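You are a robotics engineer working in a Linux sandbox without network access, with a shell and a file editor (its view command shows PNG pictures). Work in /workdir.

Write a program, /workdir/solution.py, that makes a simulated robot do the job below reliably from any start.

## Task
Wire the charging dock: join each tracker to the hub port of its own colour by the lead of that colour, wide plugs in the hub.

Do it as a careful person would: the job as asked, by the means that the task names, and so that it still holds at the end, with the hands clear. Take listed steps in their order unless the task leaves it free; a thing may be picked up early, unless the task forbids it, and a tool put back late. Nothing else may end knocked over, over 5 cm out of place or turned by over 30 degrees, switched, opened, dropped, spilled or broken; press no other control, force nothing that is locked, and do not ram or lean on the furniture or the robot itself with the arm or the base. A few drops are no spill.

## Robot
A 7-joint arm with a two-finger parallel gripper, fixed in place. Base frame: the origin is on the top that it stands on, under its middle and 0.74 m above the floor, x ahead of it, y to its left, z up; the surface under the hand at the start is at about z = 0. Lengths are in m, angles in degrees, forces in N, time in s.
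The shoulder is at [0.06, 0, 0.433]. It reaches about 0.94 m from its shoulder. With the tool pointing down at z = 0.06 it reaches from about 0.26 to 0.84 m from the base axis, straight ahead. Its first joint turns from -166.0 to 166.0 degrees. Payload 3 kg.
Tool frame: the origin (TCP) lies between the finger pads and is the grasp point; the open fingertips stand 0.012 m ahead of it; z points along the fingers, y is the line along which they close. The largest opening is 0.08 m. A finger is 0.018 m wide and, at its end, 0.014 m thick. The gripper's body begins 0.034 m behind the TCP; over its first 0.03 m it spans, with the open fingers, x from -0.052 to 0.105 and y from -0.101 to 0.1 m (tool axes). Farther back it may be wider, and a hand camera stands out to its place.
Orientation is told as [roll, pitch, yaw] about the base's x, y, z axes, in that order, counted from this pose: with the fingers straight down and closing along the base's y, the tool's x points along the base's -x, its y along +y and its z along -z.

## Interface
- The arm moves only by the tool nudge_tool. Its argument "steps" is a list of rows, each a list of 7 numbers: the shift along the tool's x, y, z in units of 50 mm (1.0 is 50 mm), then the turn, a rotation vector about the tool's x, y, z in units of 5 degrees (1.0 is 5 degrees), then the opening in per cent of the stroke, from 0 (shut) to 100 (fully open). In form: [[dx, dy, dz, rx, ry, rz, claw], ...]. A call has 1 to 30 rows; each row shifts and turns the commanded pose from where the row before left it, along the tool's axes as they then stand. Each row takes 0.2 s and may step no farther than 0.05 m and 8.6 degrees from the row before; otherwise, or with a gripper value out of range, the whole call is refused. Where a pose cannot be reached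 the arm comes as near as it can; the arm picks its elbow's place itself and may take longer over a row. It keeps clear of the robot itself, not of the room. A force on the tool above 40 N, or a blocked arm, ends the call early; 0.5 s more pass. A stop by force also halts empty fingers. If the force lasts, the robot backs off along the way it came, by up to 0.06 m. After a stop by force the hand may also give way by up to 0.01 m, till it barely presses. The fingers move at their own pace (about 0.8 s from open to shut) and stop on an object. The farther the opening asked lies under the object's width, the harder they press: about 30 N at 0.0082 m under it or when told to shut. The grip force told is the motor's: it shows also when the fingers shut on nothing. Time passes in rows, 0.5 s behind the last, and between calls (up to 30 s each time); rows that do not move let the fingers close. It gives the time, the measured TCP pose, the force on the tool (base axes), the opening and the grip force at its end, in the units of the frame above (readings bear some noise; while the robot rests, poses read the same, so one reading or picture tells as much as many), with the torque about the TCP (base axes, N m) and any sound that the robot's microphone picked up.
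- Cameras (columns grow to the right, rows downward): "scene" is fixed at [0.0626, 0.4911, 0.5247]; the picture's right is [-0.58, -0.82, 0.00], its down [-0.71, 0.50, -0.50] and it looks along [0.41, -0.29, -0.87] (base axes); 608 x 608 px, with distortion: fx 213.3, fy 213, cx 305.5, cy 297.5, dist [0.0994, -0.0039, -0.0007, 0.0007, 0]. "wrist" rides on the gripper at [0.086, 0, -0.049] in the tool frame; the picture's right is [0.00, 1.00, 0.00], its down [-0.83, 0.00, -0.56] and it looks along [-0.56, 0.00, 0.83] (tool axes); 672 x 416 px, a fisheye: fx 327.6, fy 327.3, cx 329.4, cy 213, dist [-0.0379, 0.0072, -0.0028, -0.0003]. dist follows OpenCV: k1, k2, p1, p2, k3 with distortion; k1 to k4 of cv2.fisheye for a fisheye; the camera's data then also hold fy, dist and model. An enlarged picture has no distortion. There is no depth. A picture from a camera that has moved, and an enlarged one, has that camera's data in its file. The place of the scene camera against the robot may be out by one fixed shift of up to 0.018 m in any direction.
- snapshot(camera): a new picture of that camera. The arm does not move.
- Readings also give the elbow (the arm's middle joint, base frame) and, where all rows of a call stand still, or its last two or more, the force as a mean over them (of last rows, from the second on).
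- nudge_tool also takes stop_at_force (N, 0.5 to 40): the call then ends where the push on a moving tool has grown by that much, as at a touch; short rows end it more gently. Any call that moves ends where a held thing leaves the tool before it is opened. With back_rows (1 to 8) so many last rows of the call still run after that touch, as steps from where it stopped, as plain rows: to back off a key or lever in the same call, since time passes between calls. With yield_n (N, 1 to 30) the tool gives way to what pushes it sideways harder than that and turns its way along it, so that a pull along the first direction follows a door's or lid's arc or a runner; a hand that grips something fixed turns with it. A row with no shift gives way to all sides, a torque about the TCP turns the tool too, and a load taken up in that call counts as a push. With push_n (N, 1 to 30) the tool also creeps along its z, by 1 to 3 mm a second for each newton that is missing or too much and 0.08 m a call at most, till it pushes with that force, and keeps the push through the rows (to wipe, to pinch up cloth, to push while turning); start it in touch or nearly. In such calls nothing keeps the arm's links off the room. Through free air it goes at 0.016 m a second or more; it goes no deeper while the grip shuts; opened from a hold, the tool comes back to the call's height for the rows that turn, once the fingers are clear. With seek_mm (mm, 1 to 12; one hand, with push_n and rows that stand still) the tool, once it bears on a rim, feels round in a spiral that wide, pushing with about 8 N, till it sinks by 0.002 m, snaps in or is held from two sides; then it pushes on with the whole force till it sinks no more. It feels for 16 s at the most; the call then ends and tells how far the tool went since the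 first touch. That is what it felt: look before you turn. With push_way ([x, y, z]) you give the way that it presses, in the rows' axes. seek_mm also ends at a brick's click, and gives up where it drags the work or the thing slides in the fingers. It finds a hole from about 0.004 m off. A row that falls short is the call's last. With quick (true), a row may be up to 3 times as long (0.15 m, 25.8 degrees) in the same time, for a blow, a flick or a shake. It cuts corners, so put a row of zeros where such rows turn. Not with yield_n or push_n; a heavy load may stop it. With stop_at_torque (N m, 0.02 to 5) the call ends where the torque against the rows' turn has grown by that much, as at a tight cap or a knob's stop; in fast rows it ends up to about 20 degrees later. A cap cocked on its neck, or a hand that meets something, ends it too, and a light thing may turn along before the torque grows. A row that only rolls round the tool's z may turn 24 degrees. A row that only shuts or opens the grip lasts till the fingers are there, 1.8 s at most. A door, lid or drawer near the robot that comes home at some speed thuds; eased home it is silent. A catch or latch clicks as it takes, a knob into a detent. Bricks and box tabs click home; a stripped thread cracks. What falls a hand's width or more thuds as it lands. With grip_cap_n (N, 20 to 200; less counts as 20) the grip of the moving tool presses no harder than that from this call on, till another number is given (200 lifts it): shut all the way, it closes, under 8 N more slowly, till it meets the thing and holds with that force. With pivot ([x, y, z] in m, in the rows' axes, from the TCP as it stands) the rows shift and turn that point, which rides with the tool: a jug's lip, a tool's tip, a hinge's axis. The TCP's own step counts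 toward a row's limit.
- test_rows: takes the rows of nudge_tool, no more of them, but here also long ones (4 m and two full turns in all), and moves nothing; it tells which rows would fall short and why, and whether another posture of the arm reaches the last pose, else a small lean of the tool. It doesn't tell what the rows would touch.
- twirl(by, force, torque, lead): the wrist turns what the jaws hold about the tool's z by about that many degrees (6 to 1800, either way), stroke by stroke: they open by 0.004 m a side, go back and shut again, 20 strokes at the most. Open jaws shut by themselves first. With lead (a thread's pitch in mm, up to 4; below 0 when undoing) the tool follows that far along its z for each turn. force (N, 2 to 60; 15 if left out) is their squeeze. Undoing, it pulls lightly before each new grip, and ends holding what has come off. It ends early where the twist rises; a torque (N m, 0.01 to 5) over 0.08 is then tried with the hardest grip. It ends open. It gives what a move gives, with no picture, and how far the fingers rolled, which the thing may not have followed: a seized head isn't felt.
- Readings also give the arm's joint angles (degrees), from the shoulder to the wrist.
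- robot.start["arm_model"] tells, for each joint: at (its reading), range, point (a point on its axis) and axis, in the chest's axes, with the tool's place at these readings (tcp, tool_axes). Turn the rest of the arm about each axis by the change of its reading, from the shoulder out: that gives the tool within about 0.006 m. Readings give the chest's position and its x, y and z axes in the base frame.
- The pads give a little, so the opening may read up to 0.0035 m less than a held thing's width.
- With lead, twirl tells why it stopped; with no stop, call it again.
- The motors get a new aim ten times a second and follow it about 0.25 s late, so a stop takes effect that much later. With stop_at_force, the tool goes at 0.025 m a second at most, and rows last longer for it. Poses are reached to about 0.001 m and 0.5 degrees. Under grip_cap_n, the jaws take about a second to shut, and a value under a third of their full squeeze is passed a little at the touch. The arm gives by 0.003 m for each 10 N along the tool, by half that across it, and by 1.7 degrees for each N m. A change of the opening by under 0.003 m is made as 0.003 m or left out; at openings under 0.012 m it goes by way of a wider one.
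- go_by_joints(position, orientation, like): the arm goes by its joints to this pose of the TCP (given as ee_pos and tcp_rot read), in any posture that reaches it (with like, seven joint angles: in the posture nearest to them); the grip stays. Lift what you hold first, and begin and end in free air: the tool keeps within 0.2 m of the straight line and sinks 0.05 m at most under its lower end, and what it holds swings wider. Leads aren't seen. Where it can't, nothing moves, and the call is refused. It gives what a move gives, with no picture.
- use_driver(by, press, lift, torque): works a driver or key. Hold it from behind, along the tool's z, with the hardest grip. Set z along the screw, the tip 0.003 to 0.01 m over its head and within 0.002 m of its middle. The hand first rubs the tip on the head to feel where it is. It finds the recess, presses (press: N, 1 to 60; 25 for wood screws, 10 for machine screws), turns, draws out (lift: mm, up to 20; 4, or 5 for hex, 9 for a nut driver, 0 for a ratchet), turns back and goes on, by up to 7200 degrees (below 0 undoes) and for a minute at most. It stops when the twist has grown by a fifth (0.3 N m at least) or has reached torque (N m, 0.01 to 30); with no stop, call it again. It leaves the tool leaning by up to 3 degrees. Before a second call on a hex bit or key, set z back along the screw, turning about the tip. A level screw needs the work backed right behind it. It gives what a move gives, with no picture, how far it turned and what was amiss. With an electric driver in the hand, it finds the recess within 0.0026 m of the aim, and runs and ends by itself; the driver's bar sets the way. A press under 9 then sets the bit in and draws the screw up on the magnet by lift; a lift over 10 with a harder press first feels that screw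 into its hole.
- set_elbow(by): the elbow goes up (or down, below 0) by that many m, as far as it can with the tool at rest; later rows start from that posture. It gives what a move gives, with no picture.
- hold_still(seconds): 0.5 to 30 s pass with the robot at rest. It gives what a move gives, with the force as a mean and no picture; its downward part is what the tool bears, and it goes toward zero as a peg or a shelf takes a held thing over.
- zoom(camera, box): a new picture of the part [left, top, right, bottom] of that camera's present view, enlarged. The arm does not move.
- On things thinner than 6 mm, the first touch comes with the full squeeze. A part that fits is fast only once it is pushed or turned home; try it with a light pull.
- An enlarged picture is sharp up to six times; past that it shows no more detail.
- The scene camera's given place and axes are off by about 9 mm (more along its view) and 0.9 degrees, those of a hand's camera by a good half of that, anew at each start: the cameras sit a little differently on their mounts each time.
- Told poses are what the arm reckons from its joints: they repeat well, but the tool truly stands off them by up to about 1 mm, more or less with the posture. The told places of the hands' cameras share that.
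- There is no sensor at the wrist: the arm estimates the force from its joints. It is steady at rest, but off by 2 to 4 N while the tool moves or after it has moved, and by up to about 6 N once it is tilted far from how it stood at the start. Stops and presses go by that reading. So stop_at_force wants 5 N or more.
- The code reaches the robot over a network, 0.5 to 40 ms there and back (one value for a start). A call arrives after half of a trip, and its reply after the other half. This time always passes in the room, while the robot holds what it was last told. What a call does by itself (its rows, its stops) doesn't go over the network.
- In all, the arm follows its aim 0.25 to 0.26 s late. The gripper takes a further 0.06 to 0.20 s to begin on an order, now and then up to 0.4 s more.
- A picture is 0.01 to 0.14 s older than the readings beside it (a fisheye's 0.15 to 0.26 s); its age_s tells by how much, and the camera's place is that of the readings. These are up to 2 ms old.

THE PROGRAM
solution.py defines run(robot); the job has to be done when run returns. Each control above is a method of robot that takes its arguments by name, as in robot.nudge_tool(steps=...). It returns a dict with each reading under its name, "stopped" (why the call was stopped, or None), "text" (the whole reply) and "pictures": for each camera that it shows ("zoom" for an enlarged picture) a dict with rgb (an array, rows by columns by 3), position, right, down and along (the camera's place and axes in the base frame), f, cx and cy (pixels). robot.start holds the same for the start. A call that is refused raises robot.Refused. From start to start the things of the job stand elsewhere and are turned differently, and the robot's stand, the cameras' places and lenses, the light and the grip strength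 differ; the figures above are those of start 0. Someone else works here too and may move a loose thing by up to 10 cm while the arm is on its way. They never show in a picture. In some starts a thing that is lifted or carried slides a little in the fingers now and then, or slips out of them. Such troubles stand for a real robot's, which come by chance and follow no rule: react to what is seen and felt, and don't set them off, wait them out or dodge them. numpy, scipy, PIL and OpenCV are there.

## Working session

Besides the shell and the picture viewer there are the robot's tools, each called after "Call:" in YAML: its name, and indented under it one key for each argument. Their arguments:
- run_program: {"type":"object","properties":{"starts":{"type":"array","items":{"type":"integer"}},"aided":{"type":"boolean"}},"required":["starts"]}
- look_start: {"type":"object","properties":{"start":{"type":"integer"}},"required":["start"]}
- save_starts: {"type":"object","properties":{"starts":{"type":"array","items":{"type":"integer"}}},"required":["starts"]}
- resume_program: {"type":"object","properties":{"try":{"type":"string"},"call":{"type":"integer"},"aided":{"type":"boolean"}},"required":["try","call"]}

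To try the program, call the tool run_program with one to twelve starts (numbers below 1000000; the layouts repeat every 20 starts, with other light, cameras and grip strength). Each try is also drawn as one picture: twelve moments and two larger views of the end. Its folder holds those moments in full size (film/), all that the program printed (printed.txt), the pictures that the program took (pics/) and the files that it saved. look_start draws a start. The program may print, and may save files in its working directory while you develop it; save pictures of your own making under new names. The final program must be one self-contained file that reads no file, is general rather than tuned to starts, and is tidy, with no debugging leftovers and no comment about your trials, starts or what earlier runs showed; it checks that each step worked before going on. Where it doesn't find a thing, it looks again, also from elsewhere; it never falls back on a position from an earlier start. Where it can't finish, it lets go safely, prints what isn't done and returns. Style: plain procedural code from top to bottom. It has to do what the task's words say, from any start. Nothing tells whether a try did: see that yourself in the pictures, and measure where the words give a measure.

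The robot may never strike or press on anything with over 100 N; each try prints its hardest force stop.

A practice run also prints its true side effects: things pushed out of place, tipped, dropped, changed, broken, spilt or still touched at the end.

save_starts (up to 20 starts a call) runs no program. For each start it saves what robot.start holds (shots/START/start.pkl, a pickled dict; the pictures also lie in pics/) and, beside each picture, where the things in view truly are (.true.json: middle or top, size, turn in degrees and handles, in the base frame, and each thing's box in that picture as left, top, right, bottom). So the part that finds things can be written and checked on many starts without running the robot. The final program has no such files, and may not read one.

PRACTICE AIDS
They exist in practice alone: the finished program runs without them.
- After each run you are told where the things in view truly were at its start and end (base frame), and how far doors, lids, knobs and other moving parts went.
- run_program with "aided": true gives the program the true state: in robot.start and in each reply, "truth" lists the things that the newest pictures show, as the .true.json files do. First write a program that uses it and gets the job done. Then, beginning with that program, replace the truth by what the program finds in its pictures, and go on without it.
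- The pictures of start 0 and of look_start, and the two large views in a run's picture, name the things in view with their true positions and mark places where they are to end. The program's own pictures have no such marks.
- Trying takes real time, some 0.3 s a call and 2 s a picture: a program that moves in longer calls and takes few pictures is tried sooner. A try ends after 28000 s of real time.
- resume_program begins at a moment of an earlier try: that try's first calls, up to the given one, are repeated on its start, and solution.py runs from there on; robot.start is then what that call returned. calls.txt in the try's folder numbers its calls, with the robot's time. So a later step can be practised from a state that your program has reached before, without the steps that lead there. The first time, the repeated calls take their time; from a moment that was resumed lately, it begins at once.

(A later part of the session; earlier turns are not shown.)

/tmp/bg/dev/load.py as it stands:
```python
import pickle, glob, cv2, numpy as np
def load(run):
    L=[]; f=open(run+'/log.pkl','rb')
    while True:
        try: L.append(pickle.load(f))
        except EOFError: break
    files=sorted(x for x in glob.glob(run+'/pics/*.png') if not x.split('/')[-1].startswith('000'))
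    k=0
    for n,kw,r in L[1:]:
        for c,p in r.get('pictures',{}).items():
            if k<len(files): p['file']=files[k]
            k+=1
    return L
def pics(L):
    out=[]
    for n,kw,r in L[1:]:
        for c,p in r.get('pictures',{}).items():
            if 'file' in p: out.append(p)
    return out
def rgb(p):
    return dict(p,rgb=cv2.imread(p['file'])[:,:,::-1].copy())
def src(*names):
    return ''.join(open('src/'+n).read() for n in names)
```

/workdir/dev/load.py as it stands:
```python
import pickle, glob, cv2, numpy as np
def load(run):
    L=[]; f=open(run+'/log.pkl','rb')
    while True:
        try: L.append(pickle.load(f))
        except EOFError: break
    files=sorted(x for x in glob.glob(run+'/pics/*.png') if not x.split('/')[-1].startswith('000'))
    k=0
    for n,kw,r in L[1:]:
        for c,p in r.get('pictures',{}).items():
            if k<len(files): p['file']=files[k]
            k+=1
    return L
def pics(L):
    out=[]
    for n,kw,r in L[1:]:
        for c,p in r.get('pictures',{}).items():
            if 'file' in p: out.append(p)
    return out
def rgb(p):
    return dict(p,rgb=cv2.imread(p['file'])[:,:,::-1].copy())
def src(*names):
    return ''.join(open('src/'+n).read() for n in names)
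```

```bash
cd /workdir; cat dev/mont.py; grep -n '' runs/034_start197/trace.txt | awk '/===== white wide 0.98/{f=1} f' | grep -v test_rows | cut -c1-175 | head -100
```

```text
import sys; sys.path.insert(0,'dev')
from load import *
run=sys.argv[1]; L=load(run)
ims=[]
for a in sys.argv[2:]:
    n=int(a)
    while not any('file' in p for p in L[n][2].get('pictures',{}).values()) or L[n][0] not in('zoom','snapshot'): n+=1
    p=list(L[n][2]['pictures'].values())[0]
    im=cv2.imread(p['file']); s=600/im.shape[0]; im=cv2.resize(im,(600,600),interpolation=cv2.INTER_AREA)
    cv2.putText(im,'#%d'%n,(5,22),0,0.8,(0,0,255),2); ims.append(im)
c=min(3,len(ims))
while len(ims)%c: ims.append(0*ims[0])
cv2.imwrite('/tmp/m.png',np.vstack([np.hstack(ims[i:i+c]) for i in range(0,len(ims),c)]))
276:===== white wide 0.98 [-240.3   43.9] -19 False 0.46
278:grip cord at -96 tilt 7 turn 0 roll 0 open 12 run-in 0 out [64. 28.] price 4.81 refused 0
279:  #211 299.6 [0.2203, 0.4596, 0.1224] [0.1, 32.0, 90.0] F [-0.3, 1.3, -1.6] w 0.0256 0.2 [50, 40, 24, 113, -26, 65, 2]  
280:  #212 zoom {'camera': 'wrist', 'box': [165, 5, 495, 335]}
281:arch 0.45 [0. 1. 1.]
282:  #213 302.0 [0.1767, 0.4297, 0.0575] [0.1, 7.0, 70.5] F [0.1, 0.1, 1.3] w 0.0126 0.0 [53, 37, 16, 135, -33, 18, 28]  
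283:  #214 304.6 [0.178, 0.4292, 0.0138] [0.1, 7.0, 70.6] F [-0.5, 1.9, -0.8] w 0.0126 0.1 [57, 45, 11, 131, -36, 14, 30]  stopped in row 9: the force on the tool passed its l
284:  #215 305.5 [0.178, 0.4292, 0.0138] [0.1, 6.9, 70.6] F [-0.5, 1.9, -0.7] w 0.0025 39.9 [57, 45, 11, 131, -36, 14, 30]  
285:  #216 309.6 [0.2423, 0.4569, 0.0337] [0.1, 7.0, 70.6] F [0.2, 0.9, 0.1] w 0.0025 39.6 [49, 44, 15, 125, -32, 22, 21]  
286:  #217 310.6 [0.2425, 0.457, 0.034] [0.1, 6.9, 70.6] F [0.4, 0.8, -0.7] w 0.0124 0.0 [49, 44, 15, 125, -32, 22, 21]  
287:  #218 312.3 [0.2435, 0.4587, 0.0895] [0.1, 6.9, 70.5] F [-0.1, 1.4, -2.1] w 0.0265 0.0 [45, 36, 20, 129, -29, 27, 18]  
288:  #219 313.6 [0.1446, 0.4076, 0.1327] [0.0, 21.9, 89.8] F [0.7, 2.2, -1.8] w 0.0265 0.0 [47, 27, 29, 136, -26, 45, 9]  
289:  #220 zoom {'camera': 'wrist', 'box': [165, 5, 495, 335]}
290:  #221 315.4 [0.1279, 0.4434, 0.1228] [-0.1, 32.1, 89.6] F [0.2, 1.0, -0.6] w 0.0265 0.0 [54, 37, 28, 120, -24, 62, 10]  
291:  #222 zoom {'camera': 'wrist', 'box': [165, 5, 495, 335]}
292:===== white narrow 0.96 [-261.5  104.7] -35 False -0.46
294:grip body at 0 tilt 14 turn 0 roll 0 open 18 run-in 0 out [0. 0.] price 0.00 refused 0
295:  #224 318.5 [0.1163, 0.3808, 0.0571] [0.0, 14.3, 54.6] F [0.1, 0.8, -0.9] w 0.0185 0.1 [54, 35, 19, 143, -22, 18, 38]  
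296:  #225 320.8 [0.1156, 0.3804, 0.0148] [0.0, 14.3, 54.6] F [0.6, 2.0, 0.7] w 0.0185 0.0 [58, 42, 14, 140, -24, 14, 40]  
297:  #226 321.9 [0.1156, 0.3804, 0.0149] [0.0, 14.3, 54.6] F [0.5, 2.2, 0.7] w 0.0113 39.9 [58, 42, 14, 140, -24, 14, 40]  
298:  #227 324.4 [0.1848, 0.3305, 0.0916] [0.1, 13.9, 89.8] F [-0.6, 1.7, -0.1] w 0.0113 39.8 [46, 26, 18, 150, -38, 23, 10]  
299:  #228 zoom {'camera': 'wrist', 'box': [230, 190, 430, 390]}
300:in hand narrow 1.03 [-0.1 -0.3  0.  -9.5  0. ] 1.05 [  -0.4    3.1   -4.   -23.6 -118.8]
301:  #229 326.3 [0.1859, 0.2989, 0.0438] [0.0, 15.8, 90.1] F [0.5, 1.7, -0.8] w 0.0113 39.9 [51, 34, 9, 148, -48, 18, 17]  
302:  #230 327.9 [0.1858, 0.2933, 0.0433] [-0.1, 17.2, 90.5] F [-3.0, 20.4, -4.3] w 0.0113 40.9 [51, 34, 9, 149, -47, 19, 16]  
303:press False True 0.0113 [-3.0, 20.4, -4.3]
304:  #231 328.6 [0.1858, 0.2933, 0.0433] [-0.1, 17.4, 90.6] F [0.3, 0.7, -0.2] w 0.0113 40.2 [51, 34, 9, 148, -47, 19, 16]  
305:short 2.6
306:  #232 329.8 [0.1858, 0.2933, 0.0432] [-0.1, 17.4, 90.6] F [0.4, 0.0, -0.2] w 0.0155 0.0 [51, 34, 9, 148, -47, 19, 16]  
307:  #233 332.1 [0.1846, 0.3147, 0.0376] [-0.1, 5.4, 90.1] F [0.3, -1.5, 0.0] w 0.0049 40.1 [62, 36, -4, 148, -60, 1, 28]  
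308:  #234 334.2 [0.1856, 0.3111, 0.0386] [0.1, 7.1, 90.0] F [0.3, 2.9, 0.6] w 0.0049 39.3 [59, 35, -1, 149, -58, 4, 26] snap stopped in row 6: the force on the tool changed b
309:press True False 0.0049 [0.3, 2.9, 0.6]
310:  #235 335.6 [0.1855, 0.3111, 0.0375] [0.1, 7.8, 90.1] F [-0.9, 2.4, -0.2] w 0.0119 0.0 [58, 36, 0, 148, -57, 5, 25]  
311:  #236 337.4 [0.1856, 0.3136, 0.0894] [0.0, 7.7, 90.0] F [0.9, 0.4, -1.1] w 0.0257 0.1 [48, 25, 11, 154, -48, 12, 16]  
312:  #237 338.7 [0.1853, 0.3933, 0.1316] [-0.1, 22.4, 89.5] F [0.8, 0.7, -0.7] w 0.0257 0.0 [45, 27, 27, 136, -26, 45, 5]  
313:  #238 zoom {'camera': 'wrist', 'box': [140, 0, 520, 380]}
314:seat white narrow 0.99 [ 0.2 -1.1  0.  -2.2  0. ]
315:  #239 340.4 [0.1762, 0.4173, 0.1289] [0.1, 25.3, 90.0] F [-2.4, 0.4, 0.6] w 0.0257 0.0 [48, 31, 27, 130, -26, 51, 6]  
316:  #240 zoom {'camera': 'wrist', 'box': [165, 5, 495, 335]}
317:===== white wide 0.99 [-221.9   77.1] -61 False 0.47
319:grip cord at -44 tilt 7 turn 18 roll 0 open 12 run-in 0 out [51. 32.] price 4.07 refused 0
320:  #242 342.8 [0.2427, 0.4124, 0.1301] [0.2, 23.8, 89.6] F [-1.5, 2.2, -1.0] w 0.0257 0.0 [43, 31, 24, 128, -28, 50, 0]  
321:  #243 zoom {'camera': 'wrist', 'box': [165, 5, 495, 335]}
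322:arch 0.96 [0. 0. 3.]
323:  #244 345.6 [0.2109, 0.3858, 0.057] [0.2, 7.0, 47.8] F [1.0, 1.6, 1.2] w 0.0128 0.2 [50, 35, 12, 142, -25, 12, 38]  
324:  #245 347.9 [0.2113, 0.386, 0.014] [0.2, 7.0, 47.8] F [-0.2, -0.7, 0.1] w 0.0128 0.0 [54, 43, 8, 138, -27, 8, 39]  
325:  #246 349.0 [0.2113, 0.3859, 0.0137] [0.2, 7.0, 47.8] F [0.4, -0.4, 0.2] w 0.0025 40.2 [54, 43, 7, 138, -27, 8, 39]  
326:  #247 353.5 [0.262, 0.4182, 0.0544] [0.1, 7.0, 47.8] F [-0.6, 0.6, -0.5] w 0.0025 39.7 [46, 39, 13, 132, -23, 18, 32]  
328:put down [-260.  120.] -34
329:  #249 355.7 [0.1517, 0.4494, 0.092] [0.1, 6.9, 47.8] F [1.5, 0.3, -1.7] w 0.0025 39.7 [55, 32, 18, 137, -20, 20, 43]  
330:  #250 357.4 [0.1516, 0.4512, 0.0576] [0.0, 6.9, 73.4] F [-0.6, 1.2, 0.8] w 0.0025 40.0 [57, 38, 16, 133, -32, 20, 28]  
331:  #251 360.0 [0.1509, 0.4501, 0.0169] [0.0, 6.9, 73.4] F [1.3, -0.3, 2.7] w 0.0025 40.1 [60, 45, 12, 129, -34, 16, 30]  stopped in row 9: the force on the tool changed by 
332:  #252 360.9 [0.1503, 0.4504, 0.0167] [0.0, 6.8, 73.5] F [-0.2, 0.3, 3.5] w 0.0122 0.0 [60, 45, 12, 129, -34, 16, 30]  
333:  #253 363.1 [0.1513, 0.4515, 0.0903] [-0.1, 6.7, 73.5] F [0.0, 2.2, -1.5] w 0.0265 0.0 [54, 33, 19, 135, -29, 23, 26]  
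334:  #254 364.6 [0.1303, 0.4591, 0.1224] [0.0, 32.3, 89.8] F [-1.7, 2.2, -2.0] w 0.0265 0.0 [56, 39, 26, 117, -23, 64, 9]  
335:  #255 zoom {'camera': 'wrist', 'box': [165, 5, 495, 335]}
336:  #256 366.2 [0.1482, 0.4551, 0.1225] [-0.1, 32.2, 89.7] F [-0.6, 1.7, -1.8] w 0.0265 0.1 [55, 38, 26, 117, -23, 63, 8]  
337:  #257 zoom {'camera': 'wrist', 'box': [165, 5, 495, 335]}
338:===== white wide 0.9 [-224.3  112.5] 9 False 0.32
340:grip collar at -23 tilt 7 turn 0 roll 0 open 12 run-in -2 out [-4. 22.] price 0.73 refused 0
341:  #259 369.2 [0.1469, 0.412, 0.057] [-0.2, 6.8, 99.1] F [-0.1, 1.2, -0.1] w 0.0124 0.1 [56, 36, 15, 138, -46, 17, 15]  
342:  #260 371.5 [0.1474, 0.4113, 0.0138] [-0.2, 6.8, 99.1] F [1.5, 1.8, 0.9] w 0.0124 0.0 [60, 44, 10, 134, -50, 13, 19]  
343:  #261 372.4 [0.1479, 0.4092, 0.0139] [0.2, 7.1, 99.1] F [0.4, 0.7, 0.0] w 0.0124 0.1 [60, 44, 10, 134, -50, 14, 18]  
344:  #262 373.3 [0.1479, 0.4092, 0.0139] [0.2, 7.1, 99.2] F [0.5, 0.7, 0.1] w 0.0052 39.7 [60, 44, 10, 134, -50, 14, 18]  
345:  #263 375.4 [0.144, 0.4303, 0.0258] [0.2, 7.1, 99.1] F [1.6, 0.2, 0.0] w 0.0052 39.0 [58, 43, 14, 132, -47, 17, 16]  
347:  #265 380.9 [0.4056, 0.3513, 0.0899] [0.4, 7.2, 90.1] F [0.8, 1.0, 0.0] w 0.0052 40.1 [28, 35, 15, 129, -34, 26, -18]  
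348:  #266 zoom {'camera': 'wrist', 'box': [230, 190, 430, 390]}
349:in hand wide 0.83 [-0.9  6.1  0.   8.9  0. ] 0.84 [ -0.9   4.6   1.    1.3 -68.7]
350:  #267 383.0 [0.4048, 0.3185, 0.0425] [0.3, 9.1, 89.5] F [0.7, 6.4, 0.3] w 0.0052 40.0 [30, 40, 9, 129, -39, 21, -15]  
351:  #268 384.9 [0.4047, 0.3179, 0.0437] [-0.3, 10.2, 90.3] F [0.7, 1.7, -0.5] w 0.0052 40.1 [31, 40, 8, 129, -40, 22, -14]  stopped in row 7: the force on the tool passed it
352:press False False 0.0052 [0.7, 1.7, -0.5]
353:short 13.1
354:  #269 386.4 [0.4061, 0.3455, 0.0908] [0.3, 9.7, 89.5] F [0.8, 0.4, -0.5] w 0.0052 40.5 [29, 35, 14, 129, -34, 28, -17]  
355:  #270 zoom {'camera': 'wrist', 'box': [230, 190, 430, 390]}
356:in hand wide 0.82 [ -0.    0.3   0.  -17.6   0. ] 0.84 [  0.1  -1.    1.4 -19.7 -22.8]
357:  #271 388.3 [0.4048, 0.3178, 0.0398] [0.4, 13.0, 90.6] F [-0.3, 4.1, -1.7] w 0.0052 39.9 [32, 41, 9, 127, -39, 26, -14]  
358:  #272 405.2 [0.4043, 0.3188, 0.0419] [-0.8, 12.9, 90.6] F [1.8, 7.3, -0.5] w 0.005 39.5 [33, 41, 8, 128, -40, 25, -13]  
359:seek  12.0 [-0.0006, 0.0009, 0.0019]
360:  #273 406.3 [0.4046, 0.3188, 0.0398] [1.1, 13.2, 90.7] F [1.4, 8.6, 0.4] w 0.0049 40.2 [31, 41, 10, 127, -38, 27, -15]  
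361:  #274 408.2 [0.404, 0.3183, 0.0411] [1.1, 14.4, 91.5] F [-0.1, 2.6, -2.0] w 0.0052 39.9 [32, 41, 10, 127, -38, 28, -16]  stopped in row 8: the force on the tool passed it
362:press False False 0.0052 [-0.1, 2.6, -2.0]
363:short 12.0
364:  #275 409.8 [0.4052, 0.3461, 0.0904] [0.6, 13.2, 90.8] F [0.0, 1.1, -1.0] w 0.0052 40.0 [30, 35, 14, 127, -34, 33, -17]  
365:  #276 zoom {'camera': 'wrist', 'box': [230, 190, 430, 390]}
366:in hand wide 0.86 [ 0.2  0.8  0.  49.2  0. ] 0.85 [  0.2   0.1   0.4  46.3 -31.4]
367:  #277 411.6 [0.4051, 0.3183, 0.0385] [0.3, 15.2, 87.8] F [-1.6, 4.5, -1.2] w 0.0052 39.8 [32, 42, 9, 126, -38, 29, -12]  
368:  #278 428.5 [0.4039, 0.3192, 0.0395] [-0.2, 15.3, 87.9] F [2.3, 8.0, 0.9] w 0.0049 40.1 [33, 41, 9, 126, -38, 29, -12]  
369:seek  13.1 [-0.0012, 0.0012, 0.001]
370:  #279 429.6 [0.4048, 0.3194, 0.0385] [0.7, 15.3, 87.8] F [-2.0, 8.3, 0.8] w 0.0049 40.5 [32, 42, 10, 126, -37, 29, -13]  
371:  #280 431.5 [0.4046, 0.3189, 0.0408] [0.3, 16.3, 88.4] F [-0.3, 2.6, -0.1] w 0.005 39.9 [33, 41, 9, 126, -38, 30, -13]  stopped in row 7: the force on the tool passed its
372:press False False 0.005 [-0.3, 2.6, -0.1]
373:short 13.3
374:  #281 433.0 [0.4056, 0.3465, 0.0904] [0.3, 15.6, 87.9] F [0.2, 2.5, -0.7] w 0.005 40.0 [32, 36, 14, 126, -33, 36, -15]  
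376:put down [-260.  120.] -17
377:  #283 435.8 [0.1234, 0.4157, 0.0584] [0.1, 7.2, 73.0] F [0.6, 1.6, -0.8] w 0.005 39.8 [60, 36, 14, 140, -33, 15, 32]  
378:  #284 438.1 [0.1238, 0.4162, 0.014] [0.1, 7.3, 72.5] F [0.9, 1.5, 3.7] w 0.005 39.7 [65, 43, 9, 135, -35, 11, 34]  
379:  #285 439.0 [0.1236, 0.416, 0.0138] [0.1, 7.3, 72.6] F [0.0, 0.8, 1.6] w 0.022 0.0 [65, 43, 9, 135, -35, 11, 34]  
380:  #286 440.9 [0.1246, 0.4171, 0.0897] [0.0, 7.1, 72.4] F [1.4, 2.0, -1.7] w 0.0259 0.0 [57, 30, 18, 142, -29, 18, 29]  
381:  #287 442.4 [0.123, 0.463, 0.1226] [0.0, 32.0, 89.6] F [-0.3, 1.0, -1.1] w 0.0259 0.4 [57, 39, 26, 116, -22, 63, 10]  
382:  #288 zoom {'camera': 'wrist', 'box': [165, 5, 495, 335]}
```

```bash
cd /workdir; python3 dev/mont.py runs/034_start197 257 266 270 276 288 297; grep -n '' runs/034_start197/trace.txt | sed -n '383,440p' | grep -v test_rows | cut -c1-175
```

```text
383:  #289 444.4 [0.1439, 0.3677, 0.1429] [0.2, 21.9, 89.8] F [-0.4, 0.3, -2.2] w 0.0259 0.1 [47, 21, 28, 144, -22, 42, 6]  
384:  #290 zoom {'camera': 'wrist', 'box': [140, 0, 520, 380]}
385:seat green narrow 0.78 [  0.4  -1.3   0.  -64.9   0. ]
386:seat white narrow 0.89 [ 0.3 -1.5  0.  -5.   0. ]
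387:  #291 446.9 [0.3554, 0.3682, 0.1423] [0.2, 22.1, 89.8] F [-0.2, 1.2, -0.5] w 0.0259 0.0 [36, 28, 18, 127, -29, 48, -13]  
388:  #292 zoom {'camera': 'wrist', 'box': [140, 0, 520, 380]}
389:seat blue narrow 0.65 [-0.2 -1.   0.  -4.9  0. ]
390:seat blue wide 0.83 [-1.1 -0.4  0.   5.7  0. ]
391:seat green wide 0.92 [-0.5 -0.9  0.  -1.2  0. ]
392:seat red wide 0.76 [-0.4 -0.7  0.   0.2  0. ]
393:seat yellow wide 0.57 [ -0.4   0.5   0.  -47.3   0. ]
394:  #293 449.8 [0.566, 0.3671, 0.1422] [0.1, 22.2, 89.7] F [-0.7, 0.7, -0.9] w 0.0259 0.1 [30, 46, 12, 94, -30, 60, -31]  
395:  #294 zoom {'camera': 'wrist', 'box': [140, 0, 520, 380]}
396:seat red narrow 0.66 [-1.1 -0.9  0.  41.   0. ]
397:seat yellow narrow 0.62 [-1.5  0.6  0.  55.8  0. ]
398:  #295 451.9 [0.5654, 0.4621, 0.1861] [-0.1, 28.8, 89.9] F [-1.4, 1.4, 0.5] w 0.0259 0.0 [40, 57, 12, 67, -29, 82, -31]  
399:  #296 zoom {'camera': 'wrist', 'box': [165, 5, 495, 335]}
400:  #297 454.5 [0.3547, 0.4619, 0.1856] [-0.2, 29.0, 89.9] F [0.8, 0.6, -0.7] w 0.0259 0.1 [45, 36, 18, 105, -26, 70, -12]  
401:  #298 zoom {'camera': 'wrist', 'box': [165, 5, 495, 335]}
402:  #299 457.1 [0.1441, 0.4626, 0.1854] [-0.2, 29.0, 90.0] F [0.7, 0.5, -1.4] w 0.0259 0.0 [54, 29, 28, 120, -19, 65, 5]  
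403:  #300 zoom {'camera': 'wrist', 'box': [165, 5, 495, 335]}
404:survey [('ww', 0.83, -256, 187, -64)]
405:  #301 458.9 [0.1433, 0.5083, 0.1228] [0.2, 31.9, 89.7] F [1.7, 0.9, 0.0] w 0.0259 0.1 [59, 44, 24, 105, -22, 68, 7]  
406:  #302 zoom {'camera': 'wrist', 'box': [165, 5, 495, 335]}
407:===== white wide 0.87 [-255.   184.7] -67 False 0.26
409:grip collar at -24 tilt 7 turn 8 roll 0 open 15 run-in -2 out [0. 0.] price 2.84 refused 0
410:  #304 462.5 [0.147, 0.4687, 0.0571] [-0.1, 7.1, 31.0] F [0.4, -0.6, 1.5] w 0.016 0.1 [62, 39, 13, 132, -13, 16, 54]  
411:  #305 464.8 [0.1464, 0.4683, 0.0141] [-0.1, 7.1, 31.1] F [-0.4, 0.3, 0.9] w 0.016 0.0 [64, 46, 10, 128, -14, 12, 54]  
412:  #306 465.6 [0.1446, 0.4678, 0.0142] [-0.1, 7.1, 31.1] F [-1.1, 0.6, 1.5] w 0.016 0.1 [65, 46, 10, 129, -14, 12, 55]  
413:  #307 466.5 [0.1446, 0.4678, 0.0142] [-0.1, 7.1, 31.1] F [-1.1, 0.7, 1.5] w 0.0043 39.7 [65, 46, 10, 129, -14, 12, 55]  
415:  #309 473.0 [0.4048, 0.3523, 0.0905] [0.0, 7.1, 114.4] F [-0.2, 0.8, -0.9] w 0.0043 40.0 [28, 35, 14, 130, -41, 23, -36]  
416:  #310 474.3 [0.4045, 0.353, 0.0907] [0.0, 7.0, 90.1] F [0.2, 0.9, -0.4] w 0.0043 40.2 [30, 34, 13, 130, -32, 25, -19]  
417:  #311 zoom {'camera': 'wrist', 'box': [230, 190, 430, 390]}
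418:in hand wide 0.71 [ -2.   13.    0.  -12.9   0. ] 0.92 [   0.7    0.2    7.    44.4 -321.6]
419:  #312 476.4 [0.4045, 0.3205, 0.0266] [-1.0, 27.7, 87.1] F [1.0, 2.3, -0.8] w 0.0043 40.1 [40, 46, 6, 118, -35, 43, -10]  
420:  #313 493.7 [0.4037, 0.3167, 0.0259] [-2.1, 27.6, 86.8] F [-1.7, 9.7, 1.2] w 0.0034 39.8 [41, 46, 6, 119, -36, 42, -9]  
421:seek  5.7 [-0.0005, -0.0011, -0.0022]
422:  #314 494.6 [0.4047, 0.3165, 0.0258] [0.1, 27.7, 87.4] F [-2.2, 9.4, 0.4] w 0.0038 40.2 [39, 46, 7, 118, -35, 43, -11]  
423:  #315 496.4 [0.4052, 0.31, 0.0266] [-0.1, 30.3, 87.8] F [1.6, 30.7, -4.9] w 0.0041 40.3 [40, 46, 6, 118, -35, 46, -11] snap 
424:press True True 0.0041 [1.6, 30.7, -4.9]
425:  #316 497.1 [0.4052, 0.3099, 0.0263] [1.0, 30.5, 88.2] F [-1.1, 9.2, -0.3] w 0.0038 39.8 [40, 46, 6, 117, -34, 47, -12]  
426:  #317 498.9 [0.4052, 0.3099, 0.0262] [1.0, 30.5, 88.2] F [-1.2, 1.0, -0.2] w 0.0119 0.1 [40, 46, 6, 117, -34, 47, -12]  
427:  #318 500.9 [0.4061, 0.3074, 0.0884] [1.2, 30.5, 88.2] F [-1.7, 0.9, -0.9] w 0.0259 0.1 [38, 37, 8, 122, -32, 51, -15] pop 
428:  #319 502.2 [0.4055, 0.3922, 0.1325] [0.1, 22.2, 89.5] F [0.7, 0.1, -1.4] w 0.0259 0.1 [39, 35, 13, 116, -28, 51, -17]  
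429:  #320 zoom {'camera': 'wrist', 'box': [140, 0, 520, 380]}
430:seat white wide 0.23 [ -0.1  -7.6   0.  -47.5   0. ]
431:  #321 504.5 [0.5665, 0.3667, 0.1424] [0.0, 21.9, 90.0] F [0.4, 1.3, 0.1] w 0.0259 0.2 [32, 45, 10, 95, -28, 58, -32]  
432:  #322 zoom {'camera': 'wrist', 'box': [140, 0, 520, 380]}
433:seat red narrow 0.63 [-1.3 -0.3  0.  42.2  0. ]
434:seat yellow narrow 0.66 [-1.5  1.4  0.  56.6  0. ]
435:  #323 507.3 [0.3544, 0.3676, 0.1422] [-0.1, 22.1, 89.7] F [0.2, -0.7, -0.2] w 0.0259 0.0 [39, 28, 15, 128, -28, 47, -14]  
436:  #324 zoom {'camera': 'wrist', 'box': [140, 0, 520, 380]}
437:seat blue narrow 0.63 [-0.4 -1.4  0.  -3.1  0. ]
438:seat blue wide 0.82 [-1.1 -0.6  0.  -8.1  0. ]
439:seat green wide 0.9 [-0.5 -1.2  0.  -4.9  0. ]
440:seat red wide 0.75 [-0.5 -1.1  0.  -2.2  0. ]
```

View /tmp/m.png

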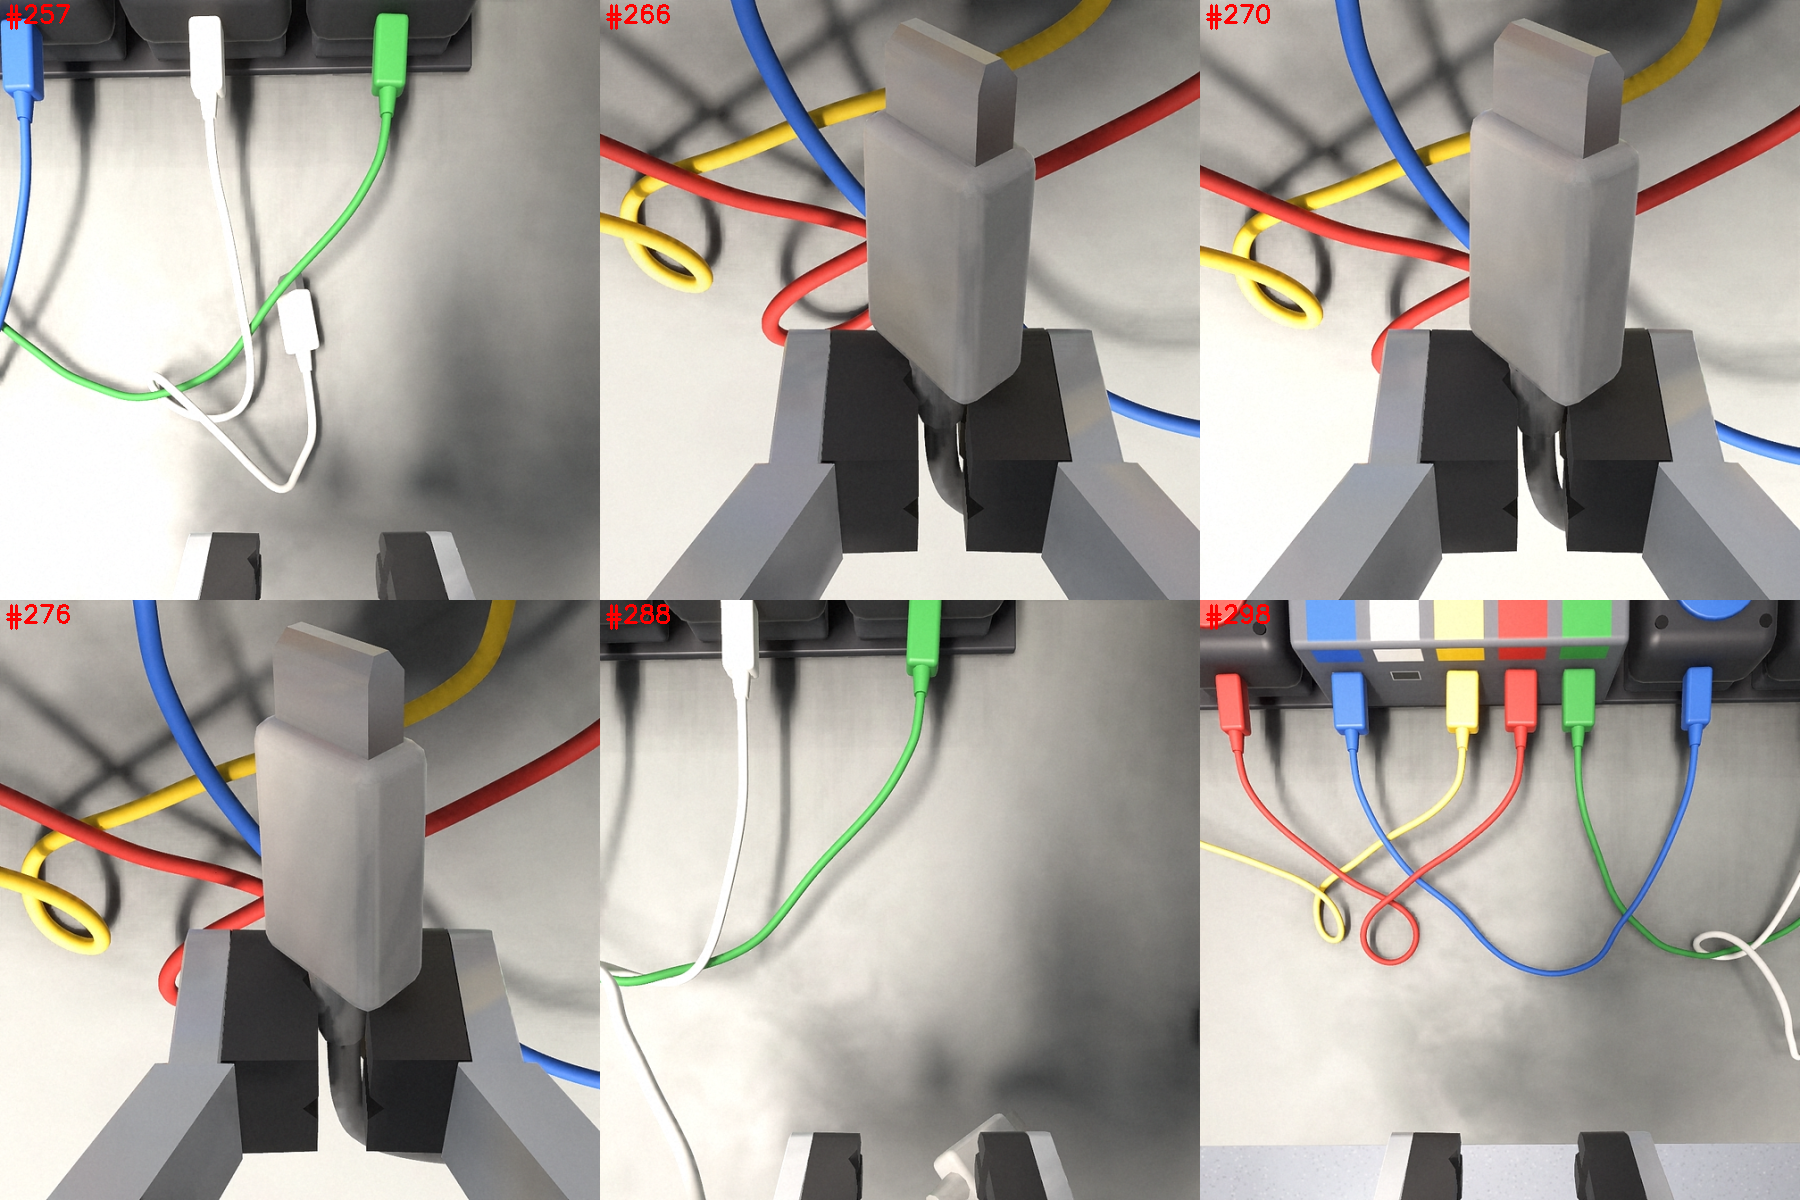

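```bash
cd /workdir; grep -n '' runs/034_start193/trace.txt | awk '/===== white wide 0.72/{f=1} f' | grep -v 'test_rows\|:seat' | cut -c1-165 | awk '/=====|zoom|put down|in hand|seek|press|short|take/' | sed -E 's/zoom \{.*//' | tr '\n' ' ' | sed -E 's/[0-9]+:=====/\n=====/g; s/[0-9]+: *//g' | cut -c1-330 | head -24
```

```text
===== white wide 0.72 [-209.8  105.4] -27 False 0.09 take failed 3.2 0.0 #186  
===== white wide 0.66 [-214.1  105.3] -31 False 0.06 #189  put down [-185.   60.] 0 #201  
===== white wide 0.96 [-191.7   65. ] -23 False 0.41 #209  in hand wide 0.85 [ 1.1  2.2  0.  -5.2  0. ] 1.07 [   1.     0.1    0.1  -30.9 -178.8] in hand narrow 0.63 [   4.2   -1.4    0.  -114.5    0. ] 0.77 [   2.7   -2.5    3.   -45.4 -110.1] seek  7.3 [-0.0003, -0.001, -0.0008] press False True 0.0048 [-0.3, 4.2, 1.5] short -
===== white narrow 0.81 [-265.2  127. ] -44 False -0.32 #238  in hand narrow 1.06 [ 1.2 -2.7  0.   2.5  0. ] 1.05 [  0.9   0.1  -2.8  -3.5 -39.9] press False True 0.0115 [-0.6, 16.8, -5.8] #245  #247  
===== white wide 0.69 [-106.5   93.1] 87 True -0.05 #249  
===== white narrow unplug put down [-125.  170.] -34 #261  #263  #265  #267  
===== white wide 0.9 [-93.6 111. ] 35 False 0.3 #270  put down [ 10. 170.] 17 #282  #284  
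===== white wide 0.94 [-21.  182.9] 48 False 0.38 take failed -0.0 0.0 #293  
===== white narrow 0.78 [-83.5 145.2] -7 False -0.22 #302  in hand wide 0.78 [  3.3  -1.3   0.  -68.8   0. ] 0.81 [  2.7   1.1  -2.7 -90.1 -23.1] in hand narrow 0.97 [  1.4  -1.1   0.  -16.9   0. ] 0.98 [ 1.5 -1.2  0.3 -2.4 40.3] press True True 0.0044 [-2.6, 25.8, 2.4] #309  #311  #313  
===== white wide 0.91 [-86.9 160. ] 111 False 0.42 take failed 2.7 0.0144 #322  
===== white wide 0.89 [-89.  158.2] 111 False 0.4 put down [-35. 100.] 34 #333  
===== white wide 0.95 [-45.1  93.1] 79 False 0.4 put down [-110.  170.] 52 #344  
===== white wide 0.78 [-108.1  171.4] 65 False 0.16 #352  in hand wide 0.57 [  2.5  -8.1   0.  -34.1   0. ] 0.8 [ 4.3 -6.4 -5.5  0.2 68.8] seek  -3.5 [-0.0015, -0.0043, -0.0039] press False True 0.0 [0.0, 1.7, 1.2] short -11.1 #361  #363  #365  #367  #369  #371  #373  #375  #377  #379  #381  #383  #385  #387  #389  #391  #393  
===== white narrow proud press False False 0.0052 [-2.1, -0.1, 1.4] #403  #405  #407  #409  #411  #413  #415  #417  #419  #421  #423  #425  #427  #429  #431  #433  #435  #437  
===== white wide 0.0 [-54.8 279.3] 171 False 0.0 #440  #448  #450  
===== white wide 0.0 [-124.9  279.9] 152 False 0.0 #453  #461  #463  
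===== white wide 0.0 [-124.2  278. ] 162 False 0.0 #466  #474  #476  
===== white wide 0.0 [-174.8  280. ] 166 False 0.0 #479  #487  #489  
===== white wide 0.0 [-148.5  279.3] 148 False 0.0 #492  #500  #502  
===== white wide 0.0 [-134.5  275.1] 139 False 0.0 #505  #513  #515  
===== white wide 0.0 [-137.1  278.5] 143 False 0.0 #518  #526  #528  
===== white wide 0.0 [-142.3  278.1] 148 False 0.0 #531  #539  #541  
===== white wide 0.0 [-144.6  281.2] 162 False 0.0 #544  #552  #554  
```

```bash
cd /workdir; for d in runs/02[2345]_* runs/034_*; do awk -v n=$(basename $d) '/^  #.* pop/{print n, prev2 " || " substr(prev,1,90) " || " substr($0,1,110)} /^(=====|grip|put down|press|seek|take|arch)/{prev2=substr($0,1,28)} /^  #[0-9]+ [0-9]/{prev=$0}' $d/trace.txt; done | sed -E 's/F \[[^]]*\]//g; s/ +/ /g' | cut -c1-230
```

```text
022_start102 put down [145. 100.] 34 || #145 246.5 [0.3726, 0.3246, 0.0176] [8.1, 7.0, 117.1] w 0.0081 40.0 [4 || #147 248.6 [0.4199, 0.3734, 0.0559] [8.2, 6.9, 125.5] w 0.0081 40.0 [38, 42, 7, 120, -22,
022_start102 seek snap -2.5 [0.0012, -0.0 || #240 409.1 [0.3931, 0.2949, 0.0329] [-0.3, 21.9, 90.3] w 0.0158 1.0 [ || #241 410.7 [0.3925, 0.2965, 0.0887] [-0.3, 21.8, 90.3] w 0.0158 0.1 [53, 32, -7, 133, -2
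022_start109 arch 0.93 [ 3. 2. 17.] || #340 555.5 [0.0801, 0.3083, 0.0209] [0.0, 19.8, 43.1] w 0.002 41.9 [60 || #341 560.3 [0.1239, 0.3494, 0.0603] [0.0, 19.8, 43.1] w 0.002 41.7 [55, 32, 18, 147, -1, 
022_start114 put down [130. 170.] 0 || #178 278.2 [0.4894, 0.333, 0.0134] [-0.1, 6.9, 81.2] w 0.007 42.2 [33 || #180 280.7 [0.5067, 0.421, 0.0587] [0.0, 7.2, 90.1] w 0.007 42.0 [35, 50, 9, 102, -21, 35
022_start118 ===== green wide proud || #87 119.9 [0.3168, 0.3081, 0.0377] [0.0, 5.2, 90.1] w 0.0051 39.0 [4 || #88 121.5 [0.3169, 0.3278, 0.0376] [0.1, 5.0, 90.0] w 0.0049 38.9 [39, 38, 5, 139, -46, 
022_start118 ===== red narrow proud || #227 327.5 [0.4932, 0.3079, 0.0372] [-0.2, 5.1, 89.9] w 0.0051 38.5 [2 || #228 328.9 [0.4937, 0.3281, 0.0372] [-0.2, 5.1, 89.8] w 0.0049 39.2 [25, 47, 10, 117, -3
022_start118 ===== white narrow proud || #347 496.9 [0.1853, 0.3087, 0.0372] [-0.1, 4.9, 89.8] w 0.0046 38.8 || #348 498.5 [0.1854, 0.3293, 0.0371] [-0.1, 4.9, 89.9] w 0.0046 38.7 [64, 36, -4, 148, -51
023_start120 grip any at 0 tilt 7 turn 15 || #130 198.2 [0.1727, 0.4534, 0.1157] [-0.4, 33.6, 89.3] w 0.0122 0. || #133 205.8 [0.1683, 0.4691, 0.0648] [0.7, 8.7, -67.0] w 0.0221 0.1 [78, 38, 5, 134, 50, 1
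023_start122 take failed 0.2 0.0048 || #213 356.6 [0.1422, 0.3913, 0.0859] [-0.1, 8.1, 91.8] w 0.0206 0.0 || #214 357.9 [0.1421, 0.4173, 0.1142] [0.6, 28.7, 88.3] w 0.0218 0.0 [51, 34, 27, 128, -24, 
023_start130 take failed -0.1 0.015 || #174 274.6 [0.1291, 0.3783, 0.0132] [0.3, 7.1, 103.3] w 0.0219 0.1 [6 || #175 276.3 [0.1287, 0.3785, 0.0903] [0.2, 7.0, 103.2] w 0.0221 0.1 [58, 27, 14, 148, -40
024_start156 take failed -0.1 0.0022 || #340 535.4 [0.2688, 0.4032, 0.1083] [0.2, 22.3, 69.7] w 0.0178 5.5 [ || #342 537.4 [0.2317, 0.385, 0.1166] [0.5, 22.2, 76.2] w 0.013 0.5 [56, 27, 10, 134, -12, 
024_start156 take failed -0.1 0.0022 || #350 550.4 [0.1171, 0.3888, 0.13] [0.2, 22.1, 89.2] w 0.0143 9.0 [64 || #352 553.3 [0.2665, 0.4474, 0.125] [0.1, 31.9, 90.9] w 0.0119 0.1 [59, 37, 10, 113, -20, 
025_start172 ===== yellow narrow proud || #322 529.9 [0.5641, 0.3138, 0.0309] [-0.4, 4.9, 90.1] w 0.0046 32.8 [ || #323 531.2 [0.5649, 0.3339, 0.0305] [-0.4, 4.9, 90.1] w 0.0046 32.4 [29, 52, 4, 104, -17,
034_start190 take failed 0.0 0.0152 || #174 237.9 [0.1305, 0.3761, 0.0134] [0.0, 7.0, 102.9] w 0.0221 0.0 [ || #175 239.8 [0.1305, 0.3763, 0.0898] [-0.1, 6.8, 102.5] w 0.026 0.0 [76, 26, 1, 150, -18,
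034_start192 ===== yellow narrow proud || #244 355.6 [0.5639, 0.315, 0.0302] [0.0, 5.0, 90.0] w 0.0046 43.8 [21 || #245 357.2 [0.5635, 0.3336, 0.0299] [0.0, 5.1, 89.9] w 0.0046 43.9 [22, 53, 11, 104, -2
034_start193 ===== white narrow unplug || #253 390.4 [0.1858, 0.2938, 0.0443] [0.3, 14.0, 90.2] w 0.0111 43.4 [ || #254 394.1 [0.1874, 0.3193, 0.0431] [0.0, 13.9, 90.1] w 0.0111 42.7 [54, 34, 7, 147, -44,
034_start197 press True True 0.0041 [1.6, || #317 498.9 [0.4052, 0.3099, 0.0262] [1.0, 30.5, 88.2] w 0.0119 0.1 [ || #318 500.9 [0.4061, 0.3074, 0.0884] [1.2, 30.5, 88.2] w 0.0259 0.1 [38, 37, 8, 122, -32,
034_start197 ===== white narrow unplug || #405 618.1 [0.1856, 0.2931, 0.0429] [0.0, 13.9, 89.6] w 0.0113 39.7 [ || #406 622.0 [0.1849, 0.3173, 0.0423] [0.0, 13.9, 89.6] w 0.0113 40.7 [59, 34, 4, 148, -38
034_start197 ===== white narrow unplug || #591 910.0 [0.1859, 0.2935, 0.043] [-0.1, 14.1, 89.7] w 0.0113 39.7 || #592 913.7 [0.1861, 0.3184, 0.0425] [-0.2, 14.0, 89.7] w 0.0113 40.2 [61, 34, 3, 148, -
```

```bash
cd /workdir; python3 dev/mont.py runs/034_start193 201 209 213 247 284 344; cp /tmp/m.png /tmp/m1.png;  python3 dev/mont.py runs/034_start193 352 361 437 440 450 463; cp /tmp/m.png /tmp/m2.png; grep -n '' runs/034_start193/trace.txt | grep -A22 '#209 zoom' | cut -c1-170;  grep -n '' runs/034_start193/trace.txt | grep -A14 '#352 zoom' | cut -c1-170; grep -n '' runs/034_start193/trace.txt | grep -A22 '#437 zoom' | cut -c1-170
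```

```text
276:  #209 zoom {'camera': 'wrist', 'box': [230, 190, 430, 390]}
277:in hand wide 0.85 [ 1.1  2.2  0.  -5.2  0. ] 1.07 [   1.     0.1    0.1  -30.9 -178.8]
278:in hand narrow 0.63 [   4.2   -1.4    0.  -114.5    0. ] 0.77 [   2.7   -2.5    3.   -45.4 -110.1]
279:  #210 297.4 [0.4031, 0.3217, 0.0371] [0.7, 19.2, 92.0] F [-0.2, 2.0, 0.7] w 0.0048 42.9 [37, 42, 7, 124, -36, 33, -15]  
280:  #211 314.8 [0.4026, 0.3185, 0.0365] [0.2, 19.3, 91.9] F [-1.1, 8.5, 0.6] w 0.0044 43.3 [37, 42, 7, 124, -37, 32, -15]  
281:seek  7.3 [-0.0003, -0.001, -0.0008]
282:  #212 315.5 [0.4025, 0.3183, 0.0363] [0.9, 19.3, 92.2] F [-1.0, 8.1, 0.7] w 0.0044 43.4 [36, 42, 7, 124, -37, 33, -16]  
283:  #213 317.4 [0.4033, 0.2962, 0.034] [1.5, 22.7, 92.5] F [-0.3, 4.2, 1.5] w 0.0048 43.4 [36, 42, 6, 125, -37, 35, -16]  
284:press False True 0.0048 [-0.3, 4.2, 1.5]
285:  #214 318.1 [0.403, 0.2944, 0.0338] [2.2, 22.8, 92.8] F [-1.7, 6.4, 2.8] w 0.0048 43.1 [36, 42, 6, 125, -37, 36, -17]  
286:short -16.3
287:  #215 320.4 [0.4039, 0.3471, 0.0893] [1.2, 19.6, 92.3] F [0.3, 1.8, 0.9] w 0.0048 42.8 [36, 36, 11, 124, -32, 40, -18]  
288:  #216 zoom {'camera': 'wrist', 'box': [230, 190, 430, 390]}
289:in hand wide 0.76 [ -1.  -10.2   0.  -16.1   0. ] 0.81 [ -1.4 -10.1  -1.2 -13.5  51.7]
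290:in hand narrow 0.88 [ -1.7 -11.5   0.  -36.4   0. ] 0.88 [ -2.  -10.4  -1.7 -54.6 144.7]
291:  #217 324.4 [0.1839, 0.3293, 0.042] [0.8, 13.8, 95.1] F [-0.9, 1.5, 1.9] w 0.0048 42.7 [54, 35, 8, 145, -44, 17, 11]  
292:  #218 343.9 [0.187, 0.2866, 0.046] [0.9, 13.5, 96.1] F [-0.7, 5.3, 2.1] w 0.0019 43.3 [56, 32, 3, 151, -50, 12, 13]  stopped in row 3: it sank and bears again, or is
293:seek  -34.0 [0.0028, -0.0046, 0.0025]
294:  #219 346.9 [0.1848, 0.3602, 0.0907] [0.6, 13.7, 95.3] F [0.7, 1.5, 1.0] w 0.0019 43.3 [49, 28, 17, 145, -36, 25, 5]  
295:  #220 test_rows every row is in reach
296:put down [-140.  100.] 17
297:  #221 348.2 [0.2288, 0.3935, 0.0567] [0.0, 7.1, 107.2] F [0.0, 0.5, 0.8] w 0.0019 43.1 [49, 36, 12, 138, -46, 17, -3]  
298:  #222 350.8 [0.2286, 0.394, 0.0184] [0.0, 7.1, 107.2] F [-0.7, 0.6, 3.3] w 0.0015 42.6 [53, 43, 7, 134, -50, 14, 0]  stopped in row 9: the force on the tool changed 
470:  #352 zoom {'camera': 'wrist', 'box': [230, 190, 430, 390]}
471:in hand wide 0.57 [  2.5  -8.1   0.  -34.1   0. ] 0.8 [ 4.3 -6.4 -5.5  0.2 68.8]
472:  #353 546.8 [0.401, 0.3264, 0.0484] [0.0, 5.4, 90.5] F [-0.1, 2.0, 1.8] w 0.0048 43.4 [32, 39, 8, 131, -36, 16, -18]  
473:  #354 553.4 [0.3993, 0.3127, 0.0455] [0.0, 5.3, 90.5] F [0.2, 2.7, 2.2] w 0.0 30.0 [31, 39, 7, 133, -37, 14, -17]  stopped in row 3: the held thing left the tool; th
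474:seek  -3.5 [-0.0015, -0.0043, -0.0039]
475:  #355 554.5 [0.3994, 0.3045, 0.0445] [-0.2, 6.9, 90.5] F [0.0, 1.7, 1.2] w 0.0 29.6 [32, 39, 6, 133, -38, 15, -17]  
476:press False True 0.0 [0.0, 1.7, 1.2]
477:  #356 555.2 [0.3995, 0.3046, 0.0445] [-0.2, 6.9, 90.5] F [0.0, 1.7, 1.3] w 0.0 30.0 [32, 39, 6, 133, -38, 15, -17]  
478:short -11.1
479:  #357 557.5 [0.4003, 0.3563, 0.0901] [-0.1, 5.1, 90.4] F [0.5, 1.2, 1.0] w 0.0 29.8 [30, 34, 13, 131, -32, 22, -19]  
480:  #358 558.4 [0.4003, 0.3563, 0.09] [-0.1, 5.1, 90.4] F [0.6, 1.2, 1.1] w 0.0118 0.1 [30, 34, 13, 131, -32, 22, -19]  
481:  #359 560.1 [0.4008, 0.3581, 0.0906] [0.1, 5.4, 90.5] F [0.2, -0.2, 1.8] w 0.0259 0.1 [30, 34, 13, 130, -31, 23, -19]  
482:  #360 561.6 [0.5653, 0.3662, 0.1426] [0.0, 22.0, 89.9] F [-0.5, 0.8, 2.5] w 0.0259 0.0 [31, 45, 10, 95, -29, 59, -32]  
483:  #361 zoom {'camera': 'wrist', 'box': [140, 0, 520, 380]}
484:seat red narrow 0.54 [ 0.9 -2.4  0.  -4.1  0. ]
589:  #437 zoom {'camera': 'wrist', 'box': [130, 0, 530, 400]}
590:===== white wide 0.0 [-54.8 279.3] 171 False 0.0
591:  #438 test_rows every row is in reach
592:grip cord at -88 tilt 7 turn -27 roll 0 open 18 run-in 0 out [-69. -14.] price 4.60 refused 2
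593:  #439 653.2 [0.3562, 0.5059, 0.1227] [0.1, 32.1, 89.8] F [0.0, 1.7, 1.9] w 0.0259 0.0 [58, 50, 7, 89, -20, 72, -15]  
594:  #440 zoom {'camera': 'wrist', 'box': [165, 5, 495, 335]}
595:arch 0.9 [-3. -3. 11.]
596:  #441 658.3 [0.3086, 0.4917, 0.0574] [0.1, 7.2, -126.4] F [-0.5, 0.4, 1.5] w 0.0181 0.0 [34, 47, 22, 119, -63, 18, -124]  
597:  #442 660.6 [0.3086, 0.4921, 0.0141] [0.1, 7.2, -126.4] F [1.5, 0.0, 1.9] w 0.0181 0.1 [38, 54, 18, 114, -66, 15, -121]  
598:  #443 661.7 [0.3085, 0.4921, 0.0141] [0.1, 7.2, -126.4] F [1.3, 0.0, 1.8] w 0.0019 43.2 [38, 54, 18, 114, -66, 15, -121]  
599:  #444 666.0 [0.2407, 0.4776, 0.0347] [0.1, 7.2, -126.4] F [1.5, -0.1, 0.3] w 0.0019 43.1 [45, 47, 15, 123, -71, 12, -108]  
600:  #445 666.9 [0.2407, 0.4777, 0.0347] [0.1, 7.1, -126.5] F [1.3, 0.5, 1.3] w 0.0118 0.0 [45, 47, 15, 123, -71, 12, -108]  
601:  #446 668.6 [0.2389, 0.4751, 0.0915] [0.1, 7.2, -126.5] F [0.8, 0.5, 2.4] w 0.0259 0.0 [39, 38, 22, 130, -64, 16, -115]  
602:  #447 672.9 [0.3171, 0.5067, 0.1233] [0.1, 32.0, 90.2] F [-0.3, 0.3, 2.9] w 0.0259 0.1 [61, 47, 6, 94, -18, 70, -12]  
603:  #448 zoom {'camera': 'wrist', 'box': [165, 5, 495, 335]}
604:  #449 675.0 [0.2578, 0.4601, 0.1864] [0.0, 29.0, 90.2] F [-0.4, 1.6, 1.3] w 0.0259 0.1 [60, 29, 10, 115, -16, 65, -10]  
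605:  #450 zoom {'camera': 'wrist', 'box': [130, 0, 530, 400]}
606:===== white wide 0.0 [-124.9  279.9] 152 False 0.0
607:  #451 test_rows every row is in reach
608:grip cord at -120 tilt 7 turn 68 roll 0 open 18 run-in 0 out [ 41. -57.] price 4.59 refused 2
609:  #452 677.5 [0.2807, 0.507, 0.1228] [0.3, 32.0, 90.3] F [0.3, 1.1, 1.4] w 0.0259 0.1 [62, 45, 8, 97, -18, 69, -10]  
610:  #453 zoom {'camera': 'wrist', 'box': [165, 5, 495, 335]}
611:arch 0.87 [ 0. -1.  5.]
```

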